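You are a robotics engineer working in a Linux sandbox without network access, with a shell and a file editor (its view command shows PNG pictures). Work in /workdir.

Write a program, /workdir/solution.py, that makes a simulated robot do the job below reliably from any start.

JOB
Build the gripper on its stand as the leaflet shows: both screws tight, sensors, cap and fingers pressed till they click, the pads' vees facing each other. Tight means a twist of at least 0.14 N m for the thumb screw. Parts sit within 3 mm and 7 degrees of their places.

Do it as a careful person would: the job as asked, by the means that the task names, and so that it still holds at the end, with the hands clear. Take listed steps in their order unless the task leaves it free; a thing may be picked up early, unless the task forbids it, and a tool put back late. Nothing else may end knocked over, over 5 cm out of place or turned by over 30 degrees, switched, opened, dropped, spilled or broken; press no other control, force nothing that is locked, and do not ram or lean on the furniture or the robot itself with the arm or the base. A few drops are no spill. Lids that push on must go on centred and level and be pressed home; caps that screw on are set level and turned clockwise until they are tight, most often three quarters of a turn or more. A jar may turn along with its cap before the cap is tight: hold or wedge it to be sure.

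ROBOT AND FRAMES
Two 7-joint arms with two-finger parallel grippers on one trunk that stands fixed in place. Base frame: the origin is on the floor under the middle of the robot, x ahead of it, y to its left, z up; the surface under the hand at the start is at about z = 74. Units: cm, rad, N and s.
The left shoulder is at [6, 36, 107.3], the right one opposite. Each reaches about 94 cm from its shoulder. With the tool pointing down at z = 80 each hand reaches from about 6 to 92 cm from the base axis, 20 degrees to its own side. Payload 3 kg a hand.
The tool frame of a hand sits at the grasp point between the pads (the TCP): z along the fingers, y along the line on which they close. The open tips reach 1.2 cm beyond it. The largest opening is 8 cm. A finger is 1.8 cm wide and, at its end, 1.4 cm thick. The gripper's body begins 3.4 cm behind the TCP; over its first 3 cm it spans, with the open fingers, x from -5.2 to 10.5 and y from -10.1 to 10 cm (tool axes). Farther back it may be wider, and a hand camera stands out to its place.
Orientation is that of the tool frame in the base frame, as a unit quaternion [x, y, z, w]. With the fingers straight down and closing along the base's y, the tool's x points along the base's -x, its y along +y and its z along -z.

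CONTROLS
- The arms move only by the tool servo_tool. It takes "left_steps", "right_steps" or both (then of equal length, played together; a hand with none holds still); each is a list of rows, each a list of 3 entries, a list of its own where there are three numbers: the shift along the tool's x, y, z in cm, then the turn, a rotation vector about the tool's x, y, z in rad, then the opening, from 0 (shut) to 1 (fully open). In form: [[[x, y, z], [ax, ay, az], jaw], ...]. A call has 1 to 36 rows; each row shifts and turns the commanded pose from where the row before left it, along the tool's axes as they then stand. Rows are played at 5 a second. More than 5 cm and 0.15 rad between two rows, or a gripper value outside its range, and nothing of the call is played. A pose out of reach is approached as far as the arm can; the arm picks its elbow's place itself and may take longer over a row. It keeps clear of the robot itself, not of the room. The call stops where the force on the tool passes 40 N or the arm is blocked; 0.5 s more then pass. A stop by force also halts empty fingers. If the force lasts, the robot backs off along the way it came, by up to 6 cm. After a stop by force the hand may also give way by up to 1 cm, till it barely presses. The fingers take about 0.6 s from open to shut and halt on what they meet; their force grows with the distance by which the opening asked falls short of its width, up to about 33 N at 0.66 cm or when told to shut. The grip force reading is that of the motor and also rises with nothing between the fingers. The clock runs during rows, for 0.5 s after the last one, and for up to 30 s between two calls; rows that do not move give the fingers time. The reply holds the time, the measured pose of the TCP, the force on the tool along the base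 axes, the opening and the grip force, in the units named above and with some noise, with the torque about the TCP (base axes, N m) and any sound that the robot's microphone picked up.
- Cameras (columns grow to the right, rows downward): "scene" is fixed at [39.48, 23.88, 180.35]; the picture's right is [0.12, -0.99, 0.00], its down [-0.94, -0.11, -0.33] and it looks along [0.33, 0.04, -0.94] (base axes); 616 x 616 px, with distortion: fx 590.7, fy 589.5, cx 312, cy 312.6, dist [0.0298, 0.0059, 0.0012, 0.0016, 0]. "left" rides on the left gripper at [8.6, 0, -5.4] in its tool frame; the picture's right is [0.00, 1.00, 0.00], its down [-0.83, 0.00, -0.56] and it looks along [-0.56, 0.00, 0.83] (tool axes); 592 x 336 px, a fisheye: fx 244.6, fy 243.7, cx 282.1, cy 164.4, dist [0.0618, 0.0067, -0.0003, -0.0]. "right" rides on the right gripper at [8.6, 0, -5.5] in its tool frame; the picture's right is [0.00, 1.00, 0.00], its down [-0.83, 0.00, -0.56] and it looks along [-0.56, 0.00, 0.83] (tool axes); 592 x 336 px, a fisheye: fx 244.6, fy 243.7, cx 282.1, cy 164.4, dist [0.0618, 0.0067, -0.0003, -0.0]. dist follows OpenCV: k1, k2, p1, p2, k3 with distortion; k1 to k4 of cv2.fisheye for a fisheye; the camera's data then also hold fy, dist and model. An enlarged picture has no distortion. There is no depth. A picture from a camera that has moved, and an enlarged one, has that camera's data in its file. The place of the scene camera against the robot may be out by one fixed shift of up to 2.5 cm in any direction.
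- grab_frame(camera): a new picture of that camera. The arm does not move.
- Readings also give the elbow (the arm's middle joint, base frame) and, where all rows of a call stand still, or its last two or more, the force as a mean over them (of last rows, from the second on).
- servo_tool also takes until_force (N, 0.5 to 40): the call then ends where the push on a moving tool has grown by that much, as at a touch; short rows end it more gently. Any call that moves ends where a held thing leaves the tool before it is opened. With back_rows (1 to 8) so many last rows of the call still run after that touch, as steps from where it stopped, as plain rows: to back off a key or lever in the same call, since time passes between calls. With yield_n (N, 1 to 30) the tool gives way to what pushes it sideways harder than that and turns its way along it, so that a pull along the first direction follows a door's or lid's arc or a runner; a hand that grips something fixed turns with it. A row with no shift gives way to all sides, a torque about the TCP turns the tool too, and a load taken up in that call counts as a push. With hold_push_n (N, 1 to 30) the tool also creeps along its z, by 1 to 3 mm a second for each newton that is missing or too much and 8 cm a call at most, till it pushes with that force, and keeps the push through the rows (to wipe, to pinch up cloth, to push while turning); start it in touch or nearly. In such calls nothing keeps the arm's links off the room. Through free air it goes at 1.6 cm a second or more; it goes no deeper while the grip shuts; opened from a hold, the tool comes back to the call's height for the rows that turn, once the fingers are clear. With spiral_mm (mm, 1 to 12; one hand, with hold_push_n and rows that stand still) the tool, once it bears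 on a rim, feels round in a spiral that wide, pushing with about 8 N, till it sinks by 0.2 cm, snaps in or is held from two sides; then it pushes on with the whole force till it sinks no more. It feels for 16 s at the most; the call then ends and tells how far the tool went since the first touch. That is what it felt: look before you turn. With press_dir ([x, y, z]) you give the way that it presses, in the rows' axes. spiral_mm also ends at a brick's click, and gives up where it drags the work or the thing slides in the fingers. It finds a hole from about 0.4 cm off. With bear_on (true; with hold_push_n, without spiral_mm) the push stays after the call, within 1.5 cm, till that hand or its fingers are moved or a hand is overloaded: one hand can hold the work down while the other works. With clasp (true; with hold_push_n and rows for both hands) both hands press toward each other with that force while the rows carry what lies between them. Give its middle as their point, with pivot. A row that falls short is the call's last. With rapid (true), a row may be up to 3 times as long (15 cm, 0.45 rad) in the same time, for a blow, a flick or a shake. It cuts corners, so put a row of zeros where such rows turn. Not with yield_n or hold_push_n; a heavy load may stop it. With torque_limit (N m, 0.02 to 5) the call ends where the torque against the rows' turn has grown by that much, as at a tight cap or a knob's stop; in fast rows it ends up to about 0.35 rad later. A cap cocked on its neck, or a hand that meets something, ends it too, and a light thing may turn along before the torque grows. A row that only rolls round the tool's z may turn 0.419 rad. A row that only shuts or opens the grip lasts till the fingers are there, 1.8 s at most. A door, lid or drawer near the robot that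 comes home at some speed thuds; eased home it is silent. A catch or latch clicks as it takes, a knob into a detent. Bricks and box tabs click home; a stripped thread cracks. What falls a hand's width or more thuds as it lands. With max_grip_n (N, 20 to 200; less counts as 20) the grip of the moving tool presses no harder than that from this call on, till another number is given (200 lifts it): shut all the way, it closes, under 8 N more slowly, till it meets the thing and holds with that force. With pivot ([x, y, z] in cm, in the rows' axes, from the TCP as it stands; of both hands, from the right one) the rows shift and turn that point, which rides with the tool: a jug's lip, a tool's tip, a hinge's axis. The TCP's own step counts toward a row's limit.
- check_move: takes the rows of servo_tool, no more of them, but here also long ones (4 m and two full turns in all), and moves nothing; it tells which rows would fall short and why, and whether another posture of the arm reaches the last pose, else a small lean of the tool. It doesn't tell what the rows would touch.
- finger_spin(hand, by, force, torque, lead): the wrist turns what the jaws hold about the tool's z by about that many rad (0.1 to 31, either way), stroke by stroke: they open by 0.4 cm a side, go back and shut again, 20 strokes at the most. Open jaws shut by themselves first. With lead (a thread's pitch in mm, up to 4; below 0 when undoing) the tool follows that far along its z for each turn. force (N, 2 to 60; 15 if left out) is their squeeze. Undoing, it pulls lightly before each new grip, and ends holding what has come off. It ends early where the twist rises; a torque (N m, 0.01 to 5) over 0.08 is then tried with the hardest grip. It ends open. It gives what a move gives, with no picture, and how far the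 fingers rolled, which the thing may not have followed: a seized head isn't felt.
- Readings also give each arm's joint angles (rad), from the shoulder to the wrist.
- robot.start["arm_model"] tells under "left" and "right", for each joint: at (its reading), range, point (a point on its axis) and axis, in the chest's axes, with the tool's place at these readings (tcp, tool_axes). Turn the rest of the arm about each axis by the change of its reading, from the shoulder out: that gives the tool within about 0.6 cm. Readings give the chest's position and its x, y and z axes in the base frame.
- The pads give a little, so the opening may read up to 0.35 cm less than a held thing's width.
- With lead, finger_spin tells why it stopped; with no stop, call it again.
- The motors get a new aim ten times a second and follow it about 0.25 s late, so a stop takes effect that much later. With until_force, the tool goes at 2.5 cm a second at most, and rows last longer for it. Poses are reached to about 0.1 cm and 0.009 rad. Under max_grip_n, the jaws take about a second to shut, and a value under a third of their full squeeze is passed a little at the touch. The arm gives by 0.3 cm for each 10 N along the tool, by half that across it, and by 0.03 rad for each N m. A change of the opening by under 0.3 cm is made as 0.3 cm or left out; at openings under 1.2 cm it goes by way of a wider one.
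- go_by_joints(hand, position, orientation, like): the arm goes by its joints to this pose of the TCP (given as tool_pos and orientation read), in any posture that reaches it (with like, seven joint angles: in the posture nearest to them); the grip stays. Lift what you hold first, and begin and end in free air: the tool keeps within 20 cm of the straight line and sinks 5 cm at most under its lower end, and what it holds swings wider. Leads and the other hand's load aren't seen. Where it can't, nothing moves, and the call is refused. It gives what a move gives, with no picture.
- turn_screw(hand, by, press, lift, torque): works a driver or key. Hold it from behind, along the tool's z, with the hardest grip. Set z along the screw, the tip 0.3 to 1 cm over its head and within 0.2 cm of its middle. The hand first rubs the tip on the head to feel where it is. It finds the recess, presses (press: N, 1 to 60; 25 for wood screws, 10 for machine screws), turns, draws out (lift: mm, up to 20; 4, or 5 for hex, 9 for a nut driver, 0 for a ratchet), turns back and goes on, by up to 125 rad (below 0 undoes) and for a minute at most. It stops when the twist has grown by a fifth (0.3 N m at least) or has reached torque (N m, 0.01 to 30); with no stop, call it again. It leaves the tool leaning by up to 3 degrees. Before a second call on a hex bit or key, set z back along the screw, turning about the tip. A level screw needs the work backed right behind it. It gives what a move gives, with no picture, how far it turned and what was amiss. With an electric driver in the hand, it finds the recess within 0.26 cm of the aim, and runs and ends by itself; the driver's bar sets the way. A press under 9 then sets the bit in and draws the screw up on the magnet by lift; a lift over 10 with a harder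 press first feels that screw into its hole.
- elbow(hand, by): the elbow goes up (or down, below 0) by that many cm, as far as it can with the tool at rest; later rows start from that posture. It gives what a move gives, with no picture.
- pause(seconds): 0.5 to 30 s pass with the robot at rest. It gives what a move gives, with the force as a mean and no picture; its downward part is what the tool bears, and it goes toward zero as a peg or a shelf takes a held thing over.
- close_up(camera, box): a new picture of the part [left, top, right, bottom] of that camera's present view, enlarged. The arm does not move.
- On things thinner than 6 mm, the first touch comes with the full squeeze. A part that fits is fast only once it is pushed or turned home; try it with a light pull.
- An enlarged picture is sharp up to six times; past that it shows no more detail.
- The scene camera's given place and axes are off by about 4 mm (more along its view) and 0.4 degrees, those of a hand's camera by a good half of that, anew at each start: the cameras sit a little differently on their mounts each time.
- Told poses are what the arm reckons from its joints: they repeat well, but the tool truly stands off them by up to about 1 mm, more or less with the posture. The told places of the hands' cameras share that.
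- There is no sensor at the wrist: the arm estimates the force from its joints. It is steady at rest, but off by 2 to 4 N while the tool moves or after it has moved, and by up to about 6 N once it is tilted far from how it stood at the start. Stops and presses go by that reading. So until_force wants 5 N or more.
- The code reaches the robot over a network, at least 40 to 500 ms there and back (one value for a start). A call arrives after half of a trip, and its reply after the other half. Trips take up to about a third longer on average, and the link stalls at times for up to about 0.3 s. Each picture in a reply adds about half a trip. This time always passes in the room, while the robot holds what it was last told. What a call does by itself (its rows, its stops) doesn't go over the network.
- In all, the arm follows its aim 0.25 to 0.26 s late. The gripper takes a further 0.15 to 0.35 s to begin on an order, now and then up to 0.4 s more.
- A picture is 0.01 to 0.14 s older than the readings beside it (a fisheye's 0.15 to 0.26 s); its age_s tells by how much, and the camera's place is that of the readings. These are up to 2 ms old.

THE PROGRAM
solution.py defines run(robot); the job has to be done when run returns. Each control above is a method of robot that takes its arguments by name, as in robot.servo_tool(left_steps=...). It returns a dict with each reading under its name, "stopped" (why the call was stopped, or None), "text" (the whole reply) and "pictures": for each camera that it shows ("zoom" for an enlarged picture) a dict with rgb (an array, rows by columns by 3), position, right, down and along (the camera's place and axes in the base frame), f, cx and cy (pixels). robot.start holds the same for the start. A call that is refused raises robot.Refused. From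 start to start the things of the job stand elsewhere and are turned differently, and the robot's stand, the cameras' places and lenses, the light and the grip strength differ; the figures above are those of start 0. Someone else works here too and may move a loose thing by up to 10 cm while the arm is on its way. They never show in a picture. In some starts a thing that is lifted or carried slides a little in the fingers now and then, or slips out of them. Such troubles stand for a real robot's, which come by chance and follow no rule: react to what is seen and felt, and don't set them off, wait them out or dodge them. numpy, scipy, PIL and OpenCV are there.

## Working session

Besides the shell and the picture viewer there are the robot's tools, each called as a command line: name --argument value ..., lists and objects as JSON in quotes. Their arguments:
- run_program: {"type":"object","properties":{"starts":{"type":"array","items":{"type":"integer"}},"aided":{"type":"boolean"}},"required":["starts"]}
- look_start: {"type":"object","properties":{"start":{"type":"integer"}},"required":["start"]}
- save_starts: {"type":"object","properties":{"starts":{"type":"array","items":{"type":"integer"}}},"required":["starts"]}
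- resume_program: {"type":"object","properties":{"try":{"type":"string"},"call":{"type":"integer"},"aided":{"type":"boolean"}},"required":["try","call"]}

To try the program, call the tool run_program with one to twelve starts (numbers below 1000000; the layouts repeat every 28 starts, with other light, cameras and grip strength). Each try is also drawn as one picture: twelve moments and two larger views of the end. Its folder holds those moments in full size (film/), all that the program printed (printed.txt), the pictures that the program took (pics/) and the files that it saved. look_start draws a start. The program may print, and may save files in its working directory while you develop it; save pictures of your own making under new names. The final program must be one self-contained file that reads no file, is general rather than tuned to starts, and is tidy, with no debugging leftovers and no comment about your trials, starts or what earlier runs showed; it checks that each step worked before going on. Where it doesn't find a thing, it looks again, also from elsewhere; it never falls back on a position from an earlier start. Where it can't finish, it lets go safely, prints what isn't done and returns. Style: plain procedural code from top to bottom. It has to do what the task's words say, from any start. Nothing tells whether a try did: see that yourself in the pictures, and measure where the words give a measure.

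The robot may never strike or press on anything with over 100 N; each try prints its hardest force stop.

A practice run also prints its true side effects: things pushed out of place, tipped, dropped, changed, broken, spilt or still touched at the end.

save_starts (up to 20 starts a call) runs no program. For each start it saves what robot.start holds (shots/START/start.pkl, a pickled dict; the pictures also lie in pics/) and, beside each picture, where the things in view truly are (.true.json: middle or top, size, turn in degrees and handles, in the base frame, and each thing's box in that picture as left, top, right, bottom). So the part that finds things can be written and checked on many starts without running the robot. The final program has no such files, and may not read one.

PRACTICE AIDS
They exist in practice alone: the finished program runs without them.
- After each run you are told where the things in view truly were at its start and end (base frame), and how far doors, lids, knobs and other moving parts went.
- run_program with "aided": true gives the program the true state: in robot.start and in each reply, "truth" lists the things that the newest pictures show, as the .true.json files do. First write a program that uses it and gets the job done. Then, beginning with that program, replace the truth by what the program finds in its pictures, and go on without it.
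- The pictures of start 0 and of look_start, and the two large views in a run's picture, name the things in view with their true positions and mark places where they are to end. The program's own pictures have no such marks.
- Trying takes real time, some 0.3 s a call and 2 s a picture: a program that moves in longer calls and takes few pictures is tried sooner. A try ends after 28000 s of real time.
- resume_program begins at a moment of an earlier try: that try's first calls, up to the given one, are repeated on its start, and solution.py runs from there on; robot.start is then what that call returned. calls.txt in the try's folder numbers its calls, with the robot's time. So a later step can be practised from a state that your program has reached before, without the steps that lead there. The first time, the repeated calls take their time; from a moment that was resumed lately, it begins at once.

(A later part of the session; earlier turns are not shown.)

View /workdir/pics/m0.png

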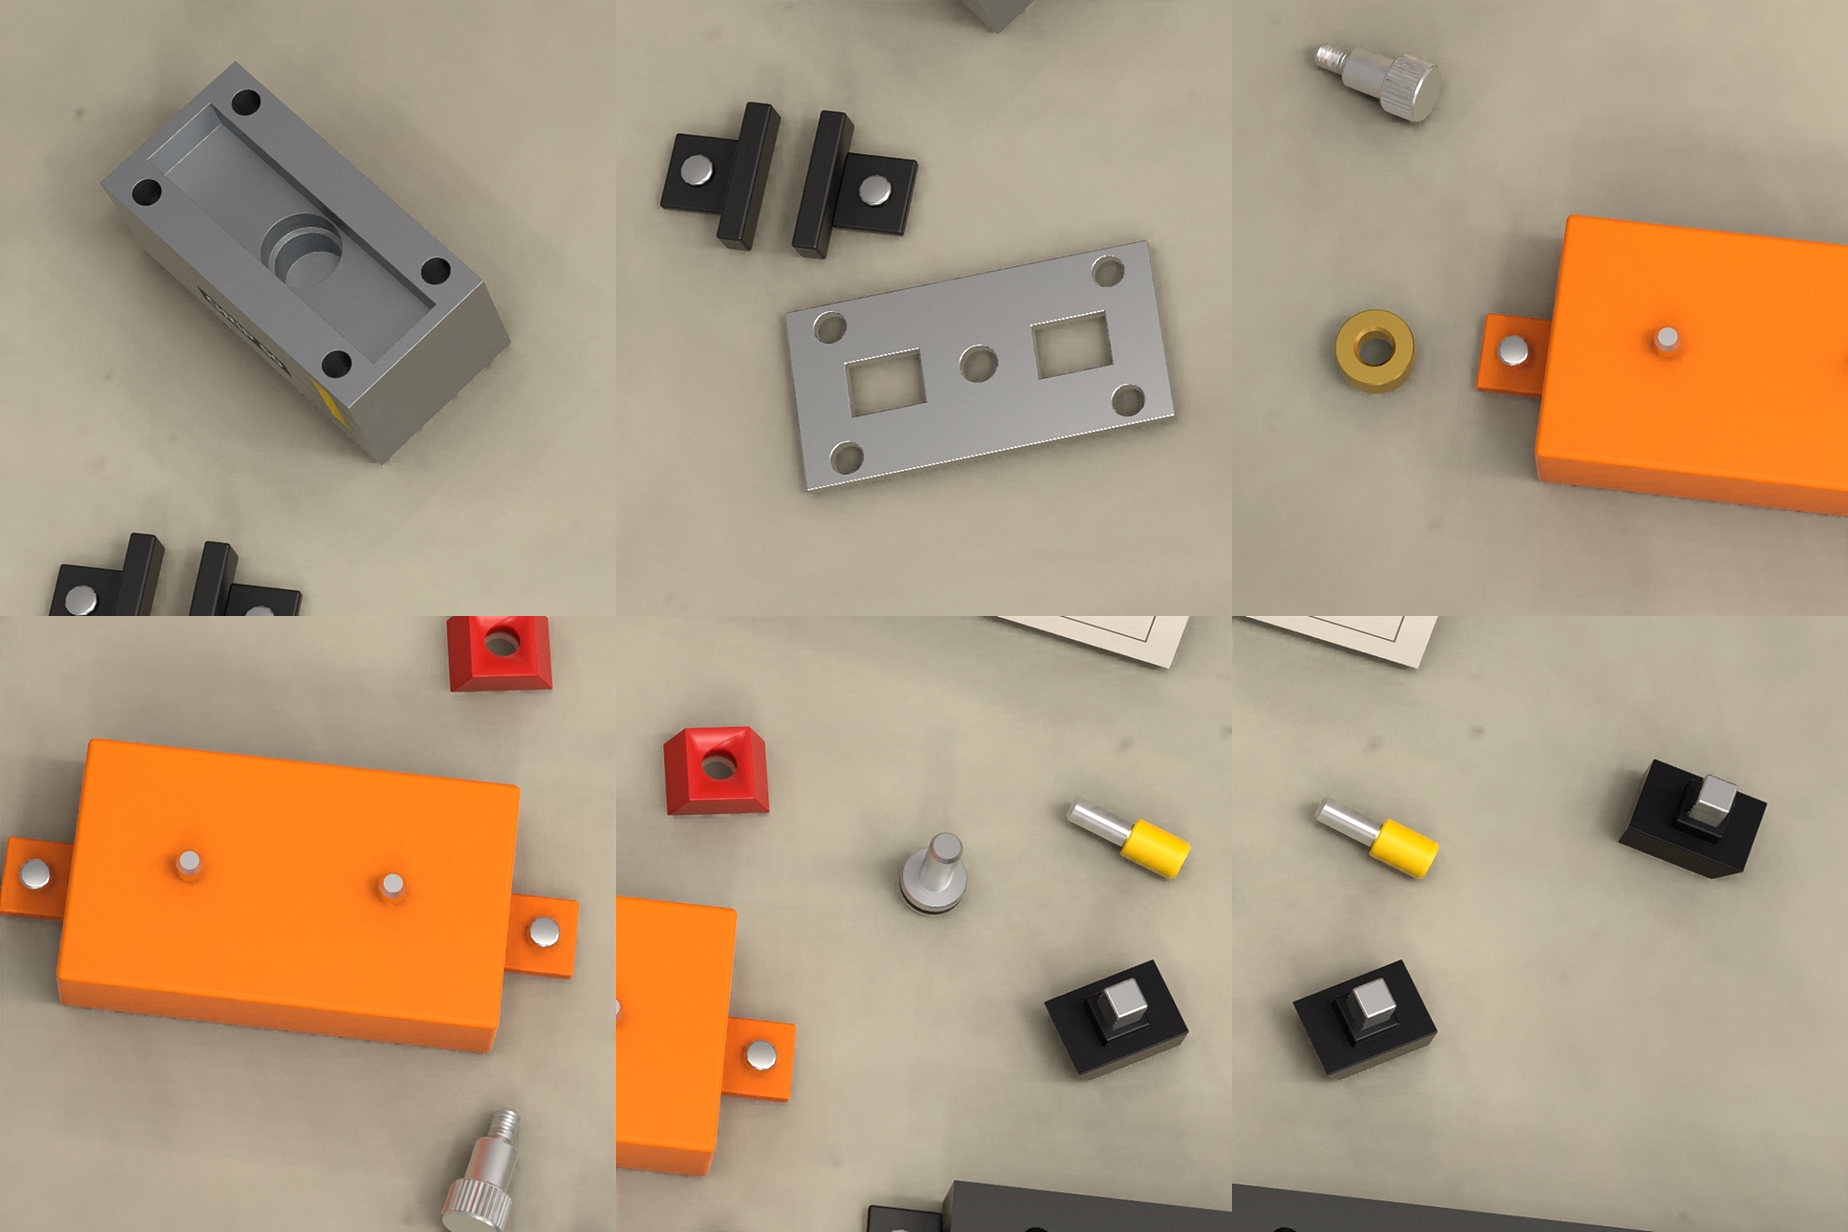

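View /workdir/pics/m1.png

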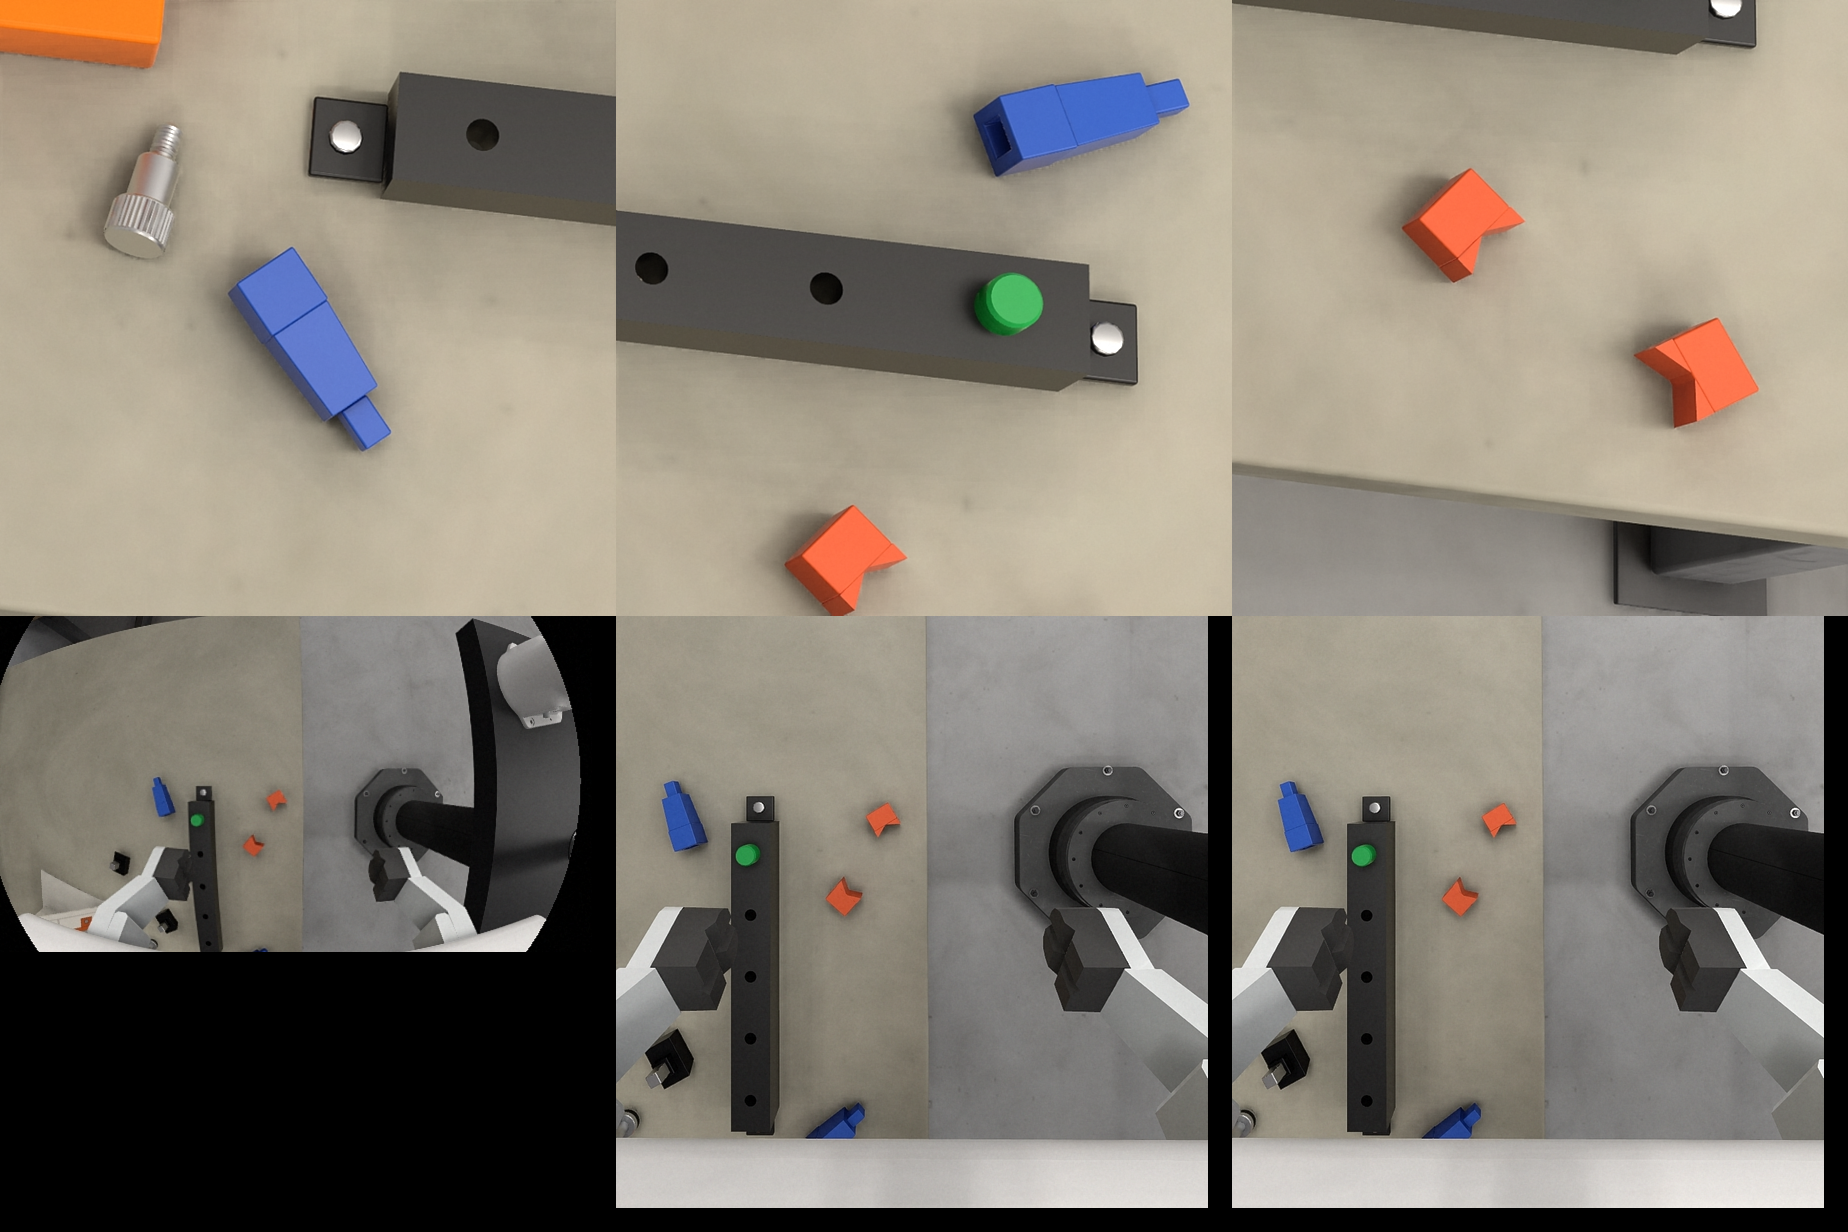

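```bash
cd /workdir; cat > ex_lib.py <<'EOF'
import numpy as np, pickle, time
from scipy.spatial.transform import Rotation as Ro
S={}
def pose(h): return np.array(S[h+'_tool_pos']),Ro.from_quat(S[h+'_orientation']).as_matrix()
def upd(r):
    S.update({k:v for k,v in r.items() if k!='pictures'}); return r
def down(yaw,pitch=0):
    return Ro.from_euler('z',yaw,degrees=True).as_matrix()@np.diag([-1.,1,-1])@Ro.from_euler('y',pitch,degrees=True).as_matrix()
def rows(p0,R0,p1,R1,jaw,step=4,ang=0.14):
    rv=Ro.from_matrix(R0.T@R1).as_rotvec()
    n=int(max(1,np.ceil(np.linalg.norm(p1-p0)/step),np.ceil(np.linalg.norm(rv)/ang)))
    out=[];R=R0
    for i in range(n):
        out.append([(R.T@(p1-p0)/n).tolist(),(rv/n).tolist(),jaw]);R=R@Ro.from_rotvec(rv/n).as_matrix()
    return out
def move(robot,h,p,R,jaw=1.0,step=4,**k):
    p0,R0=pose(h)
    r=upd(robot.servo_tool(**{h+'_steps':rows(p0,R0,np.array(p,float),R,jaw,step)},**k))
    p1,R1=pose(h)
    print(h,'err',np.round(p1-p,2),np.round(Ro.from_matrix(R1@R.T).as_rotvec(),3),r['stopped'],r['t'],r[h+'_ft_force'],r[h+'_gripper_width'],r[h+'_joint angles'])
    return r
def zoom(robot,h,target,half):
    p,R=pose(h)
    c=R.T@(np.array(target)-p)-[8.6,0,-5.45]
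    v=np.array([[0,1,0],[-.83,0,-.56],[-.56,0,.83]])@c
    th=np.arctan2(np.hypot(v[0],v[1]),v[2]); d=th*(1+.06*th**2)/max(np.hypot(v[0],v[1]),1e-9)
    u,w=282+244*d*v[0],164+244*d*v[1]
    s=max(49,244*half/np.linalg.norm(c))
    r=robot.close_up(camera=h,box=[max(0,int(u-s)),max(0,int(w-s)),min(592,int(u+s)),min(336,int(w+s))])
    return r['pictures']['zoom']
def lookat(robot,h,target,yaw,pitch,dist,half):
    R=down(yaw,pitch)
    p=np.array(target)-R@(np.array([8.6,0,-5.45])+dist*np.array([-.45,0,.893]))
    move(robot,h,p,R)
    move(robot,h,p,R)
    return zoom(robot,h,target,half)
EOF
cat ex_lib.py > solution.py; cat >> solution.py <<'EOF'
def run(robot):
    upd(robot.start)
    D={}
    move(robot,'left',[55,20,102],down(0))
    move(robot,'right',[55,-14,97],down(90,-50))
    for yaw in (0,90):
        move(robot,'left',[55,20,102],down(yaw))
        robot.grab_frame(camera='right')
        D['hand',yaw]=zoom(robot,'right',[55,20,110],16)
    move(robot,'left',[55,20,102],down(90),0)
    D['tip',90]=zoom(robot,'right',[55,20,104],5)
    move(robot,'left',[55,20,102],down(0),0)
    D['tip',0]=zoom(robot,'right',[55,20,104],5)
    move(robot,'left',[45,50,105],down(0))
    move(robot,'right',[55,-14,100],down(0))
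    T={}
    for t in robot.start['truth']: T.setdefault(t['name'],[]).append(t['centre'])
    for name,h,i,half in [('base jaw','right',0,3),('steel piston','right',0,3),('yellow sensor','right',1,3),('blue finger','right',1,4),('grease cap','right',0,3),('orange vee pad','right',0,3)]:
        for yaw,pitch in ((-60,-25),(30,-25),(0,25)):
            D[name,yaw,pitch]=lookat(robot,h,T[name][i],yaw,pitch,19,half)
    move(robot,'right',[45,-35,100],down(0))
    T['stand']=[[70,24,77]]
    for name,h,i,half in [('thumb screw','left',1,3),('red wedge','left',0,3),('stand','left',0,9),('brass bush','left',0,3),('cover plate','left',0,7),('gripper housing','left',0,7)]:
        for yaw,pitch in ((-60,-20),(30,-20),(0,25)):
            D[name,yaw,pitch]=lookat(robot,h,T[name][i],yaw,pitch,22,half)
    pickle.dump(D,open('D.pkl','wb'))
EOF
```

```text
(no output)
```

run_program --starts '[0]' --aided true

```text
start 0: the program ran to its end; ended at 181 s after 123 calls; force stops 0; side effects: none; picture: runs/006_start0/film.png
truly, at the start (base frame, cm): gripper housing middle [81.6, 56.0, 76.4], turned -125.0 degrees; steel piston middle [78.2, 12.5, 75.8], turned 32.0 degrees; brass bush middle [71.6, 36.9, 74.5], turned -73.0 degrees; red wedge middle [81.0, 19.4, 74.6], turned 98.0 degrees; base jaw middle [74.3, 6.9, 75.6], turned -61.0 degrees; orange vee pad middle [59.2, -7.1, 74.9], turned 48.0 degrees; base jaw middle [81.9, -2.9, 75.6], turned 73.0 degrees; orange vee pad middle [55.9, -13.7, 74.9], turned -59.0 degrees; cover plate middle [65.5, 51.6, 74.2], turned -71.0 degrees; blue finger middle [60.1, 13.1, 74.9], turned -140.0 degrees; blue finger middle [73.3, -14.1, 74.9], turned -70.0 degrees; thumb screw middle [80.4, 38.2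, 74.7], turned 122.0 degrees; yellow sensor middle [57.5, 27.2, 74.6], turned 30.0 degrees; thumb screw middle [64.5, 18.2, 74.8], turned -64.0 degrees; yellow sensor middle [80.4, 6.8, 74.6], turned 68.0 degrees; grease cap middle [66.7, -11.0, 77.0], turned -90.0 degrees
truly, at the end (base frame, cm): gripper housing middle [81.6, 56.0, 76.4], turned -125.0 degrees; steel piston middle [78.2, 12.5, 75.8], turned 32.0 degrees; brass bush middle [71.6, 36.9, 74.5], turned -73.0 degrees; red wedge middle [81.0, 19.4, 74.6], turned 98.0 degrees; base jaw middle [74.3, 6.9, 75.6], turned -61.0 degrees; orange vee pad middle [59.2, -7.1, 74.9], turned 48.0 degrees; base jaw middle [81.9, -2.9, 75.6], turned 73.0 degrees; orange vee pad middle [55.9, -13.7, 74.9], turned -59.0 degrees; cover plate middle [65.5, 51.6, 74.2], turned -71.0 degrees; blue finger middle [60.1, 13.1, 74.9], turned -140.0 degrees; blue finger middle [73.3, -14.1, 74.9], turned -70.0 degrees; thumb screw middle [80.4, 38.2, 74.7], turned 122.0 degrees; yellow sensor middle [57.5, 27.2, 74.6], turned 30.0 degrees; thumb screw middle [64.5, 18.2, 74.8], turned -64.0 degrees; yellow sensor middle [80.4, 6.8, 74.6], turned 68.0 degrees; grease cap middle [66.7, -11.0, 77.0], turned -90.0 degrees
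5, -0.5] 8.0 [0.419, 1.131, -0.623, 0.792, 0.564, 1.784, -0.024]
left err [-0.12 -0.08  0.13] [ 0.005 -0.007 -0.   ] None 143.8 [-0.4, -0.8, 0.2] 8.0 [0.318, 0.525, -0.492, 1.969, 0.878, 0.747, -1.826]
left err [-0.01  0.13  0.02] [-0.004  0.004  0.004] None 144.9 [0.2, -0.5, 0.5] 8.0 [0.309, 0.532, -0.49, 1.957, 0.878, 0.766, -1.819]
left err [ 0.   -0.04 -0.05] [0.005 0.003 0.001] None 148.6 [-0.8, -1.6, 0.4] 8.0 [1.086, 0.712, -0.972, 2.159, 0.866, 0.408, 0.058]
left err [ 0.   -0.05 -0.04] [0.004 0.002 0.001] None 149.6 [-0.7, -0.9, 0.4] 8.0 [1.082, 0.709, -0.97, 2.159, 0.869, 0.407, 0.054]
left err [-0.02  0.11  0.  ] [-0.007 -0.001 -0.005] None 152.4 [-1.4, -0.1, -0.2] 8.0 [0.244, 1.208, -0.656, 0.721, 0.552, 1.777, -0.187]
left err [-0.   -0.13 -0.04] [-0.001  0.001  0.004] None 153.4 [-1.7, -0.7, 1.0] 8.0 [0.243, 1.215, -0.656, 0.71, 0.552, 1.78, -0.171]
left err [ 0.16 -0.   -0.05] [-0.001 -0.006 -0.001] None 157.4 [-0.5, 0.5, 0.3] 8.0 [0.103, 0.517, -0.553, 1.997, 0.869, 0.85, -2.075]
left err [-0.07  0.07  0.07] [-0.     0.003 -0.001] None 159.2 [-1.6, -0.2, 0.6] 8.0 [0.103, 0.515, -0.559, 1.997, 0.857, 0.859, -2.066]
left err [ 0.02  0.1  -0.02] [0.003 0.    0.005] None 162.8 [-1.1, 0.4, 0.6] 8.0 [0.803, 0.531, -0.897, 2.33, 0.976, 0.264, -0.356]
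left err [ 0.03 -0.05  0.  ] [0.004 0.    0.001] None 163.8 [0.2, -0.8, 0.0] 8.0 [0.805, 0.529, -0.895, 2.332, 0.976, 0.262, -0.358]
left err [-0.03 -0.11 -0.03] [-0.001  0.005 -0.004] None 166.5 [-0.7, -1.3, -0.1] 8.0 [0.258, 1.011, -0.745, 1.211, 0.466, 1.555, -0.464]
left err [-0.01  0.01  0.08] [-0.    -0.009 -0.002] None 167.5 [-0.5, -1.0, 0.9] 8.0 [0.262, 1.0, -0.747, 1.229, 0.469, 1.538, -0.468]
left err [-0.02  0.02 -0.12] [-0.     0.008 -0.002] None 170.7 [-1.3, 0.6, 0.3] 8.0 [-0.155, 0.941, -0.4, 1.166, 0.74, 1.154, -1.78]
left err [-0.04 -0.02  0.  ] [-0.    -0.003  0.001] None 171.8 [-1.8, 0.1, -1.1] 8.0 [-0.152, 0.932, -0.4, 1.18, 0.745, 1.14, -1.785]
left err [ 0.09  0.11 -0.02] [ 0.001 -0.005  0.003] None 175.4 [-0.5, 0.5, 1.7] 8.0 [0.503, 0.853, -0.831, 1.714, 0.845, 0.579, -0.175]
left err [ 0.03 -0.08  0.13] [ 0.     0.002 -0.004] None 176.4 [0.8, -0.4, 1.0] 8.0 [0.508, 0.852, -0.834, 1.714, 0.836, 0.592, -0.171]
left err [-4.35 -1.36 -0.32] [ 0.082 -0.326  0.211] None 179.1 [-1.6, -0.1, 0.8] 8.0 [-0.019, 1.281, -0.686, 0.557, 0.602, 1.517, -0.136]
left err [-4.33 -1.36 -0.3 ] [ 0.082 -0.326  0.211] None 180.1 [-1.6, -0.1, 0.9] 8.0 [-0.021, 1.281, -0.686, 0.557, 0.602, 1.517, -0.136]
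```

```bash
cd /workdir; d=$(ls -d runs/* | tail -1); cat $d/printed.txt | cut -c1-200 | awk 'NR%4==1'; ls $d; ls $d/pics/*.png | wc -l
```

```text
left err [-0.06 -0.06  0.03] [0.002 0.002 0.   ] None 1.5 [-1.8, -0.6, 1.4] 8.0 [0.096, -0.037, 0.22, 2.25, 0.007, 0.93, 0.312]
left err [ 0.05 -0.02  0.03] [ 0.003 -0.    -0.007] None 12.4 [-1.1, -0.4, -0.5] 0.0 [0.073, -0.035, 0.243, 2.248, 0.007, 0.929, 1.874]
right err [-0.88 -1.1   0.66] [0.013 0.02  0.047] None 26.7 [-0.5, -0.8, 0.9] 8.0 [0.808, 1.299, -0.311, 0.546, -0.11, 1.382, 1.735]
right err [-4.38 -1.2   0.02] [ 0.107 -0.406  0.233] None 34.8 [-1.1, -0.8, 1.0] 8.0 [0.478, 1.25, 0.147, 0.607, -0.08, 1.293, 0.3]
right err [-0.08 -0.08 -0.07] [-0.003  0.001  0.004] None 41.4 [-0.5, -0.7, 1.8] 8.0 [0.56, 0.944, 0.047, 1.311, -0.147, 0.457, 0.169]
right err [-1.28 -0.26  0.84] [0.097 0.163 1.032] None 47.4 [0.5, -0.2, 1.2] 8.0 [0.628, 1.377, -0.065, 0.433, -0.096, 1.126, 0.667]
right err [-6.26 -1.67  0.01] [ 0.155 -0.582  0.331] None 54.1 [0.1, -0.5, 2.6] 8.0 [0.503, 1.293, 0.017, 0.593, 0.01, 1.089, 0.148]
right err [0.06 0.06 0.04] [ 0.001 -0.002  0.007] None 63.7 [1.3, 0.5, 1.6] 8.0 [-0.077, 0.586, 0.337, 2.068, -0.314, 0.105, -0.058]
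right err [ 0.03 -0.11  0.  ] [ 0.003 -0.003  0.002] None 72.3 [-0.1, -0.7, 1.8] 8.0 [0.777, 0.588, -0.255, 1.803, -0.408, 0.82, 1.897]
right err [-0.06  0.02 -0.05] [ 0.002 -0.003  0.002] None 81.0 [-0.4, -1.3, 0.6] 8.0 [0.129, 1.082, 0.391, 0.892, -0.182, 1.616, 0.421]
right err [-0.16  0.14 -0.01] [-0.004  0.001 -0.   ] None 91.6 [0.5, -0.5, 1.1] 8.0 [0.257, 0.377, 0.094, 2.37, -0.915, -0.049, 0.737]
right err [ 0.    0.02 -0.07] [ 0.006 -0.004  0.002] None 99.8 [0.2, 0.8, 1.0] 8.0 [-0.36, -0.414, 0.391, 2.67, 0.209, 0.866, -0.138]
left err [ 0.04  0.03 -0.06] [ 0.004 -0.001 -0.006] None 109.6 [-1.1, -1.1, 1.2] 8.0 [1.398, 0.557, -0.935, 2.276, 0.368, 0.363, 0.761]
left err [-0.01  0.03  0.02] [-0.003 -0.004  0.003] None 117.6 [0.7, 0.3, 0.6] 8.0 [0.307, 0.714, -0.223, 1.609, 0.67, 0.71, -1.382]
left err [-4.15 -1.23 -0.2 ] [ 0.076 -0.302  0.195] None 125.9 [-0.8, -1.6, -0.2] 8.0 [0.387, 1.309, -0.574, 0.497, 0.56, 1.546, 0.328]
left err [ 0.03  0.1  -0.1 ] [ 0.001  0.    -0.006] None 135.2 [-1.5, -0.2, -1.2] 8.0 [1.349, 0.696, -1.051, 2.145, 0.682, 0.485, 0.407]
left err [-0.01  0.13  0.02] [-0.004  0.004  0.004] None 144.9 [0.2, -0.5, 0.5] 8.0 [0.309, 0.532, -0.49, 1.957, 0.878, 0.766, -1.819]
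left err [-0.   -0.13 -0.04] [-0.001  0.001  0.004] None 153.4 [-1.7, -0.7, 1.0] 8.0 [0.243, 1.215, -0.656, 0.71, 0.552, 1.78, -0.171]
left err [ 0.03 -0.05  0.  ] [0.004 0.    0.001] None 163.8 [0.2, -0.8, 0.0] 8.0 [0.805, 0.529, -0.895, 2.332, 0.976, 0.262, -0.358]
left err [-0.04 -0.02  0.  ] [-0.    -0.003  0.001] None 171.8 [-1.8, 0.1, -1.1] 8.0 [-0.152, 0.932, -0.4, 1.18, 0.745, 1.14, -1.785]
left err [-4.33 -1.36 -0.3 ] [ 0.082 -0.326  0.211] None 180.1 [-1.6, -0.1, 0.9] 8.0 [-0.021, 1.281, -0.686, 0.557, 0.602, 1.517, -0.136]
D.pkl
calls.txt
film
film.png
pics
printed.txt
solution.py
45
```

```bash
cd /workdir; cat > /tmp/a.py <<'EOF'
import pickle,numpy as np
from PIL import Image,ImageDraw
D=pickle.load(open('runs/006_start0/D.pkl','rb'))
ks=list(D)
def M(ks,out,cols,s):
    W=Image.new('RGB',(s*cols,s*((len(ks)+cols-1)//cols)))
    for i,k in enumerate(ks):
        im=Image.fromarray(D[k]['rgb']); im.thumbnail((s,s)); ImageDraw.Draw(im).text((3,3),str(k),fill='red'); W.paste(im,(s*(i%cols),s*(i//cols)))
    W.save(out)
M(ks[:4],'pics/m0.png',2,592)
M(ks[4:22],'pics/m1.png',6,330)
M(ks[22:],'pics/m2.png',6,330)
print([(D[k]['rgb'].shape,D[k]['f']) for k in ks[:8]])
EOF
python3 /tmp/a.py
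```

```text
[((592, 592, 3), 721.7), ((592, 592, 3), 721.7), ((592, 592, 3), 1306.0), ((592, 592, 3), 1306.0), ((592, 592, 3), 1397.7), ((592, 592, 3), 1419.0), ((592, 592, 3), 1420.6), ((592, 592, 3), 1380.3)]
```

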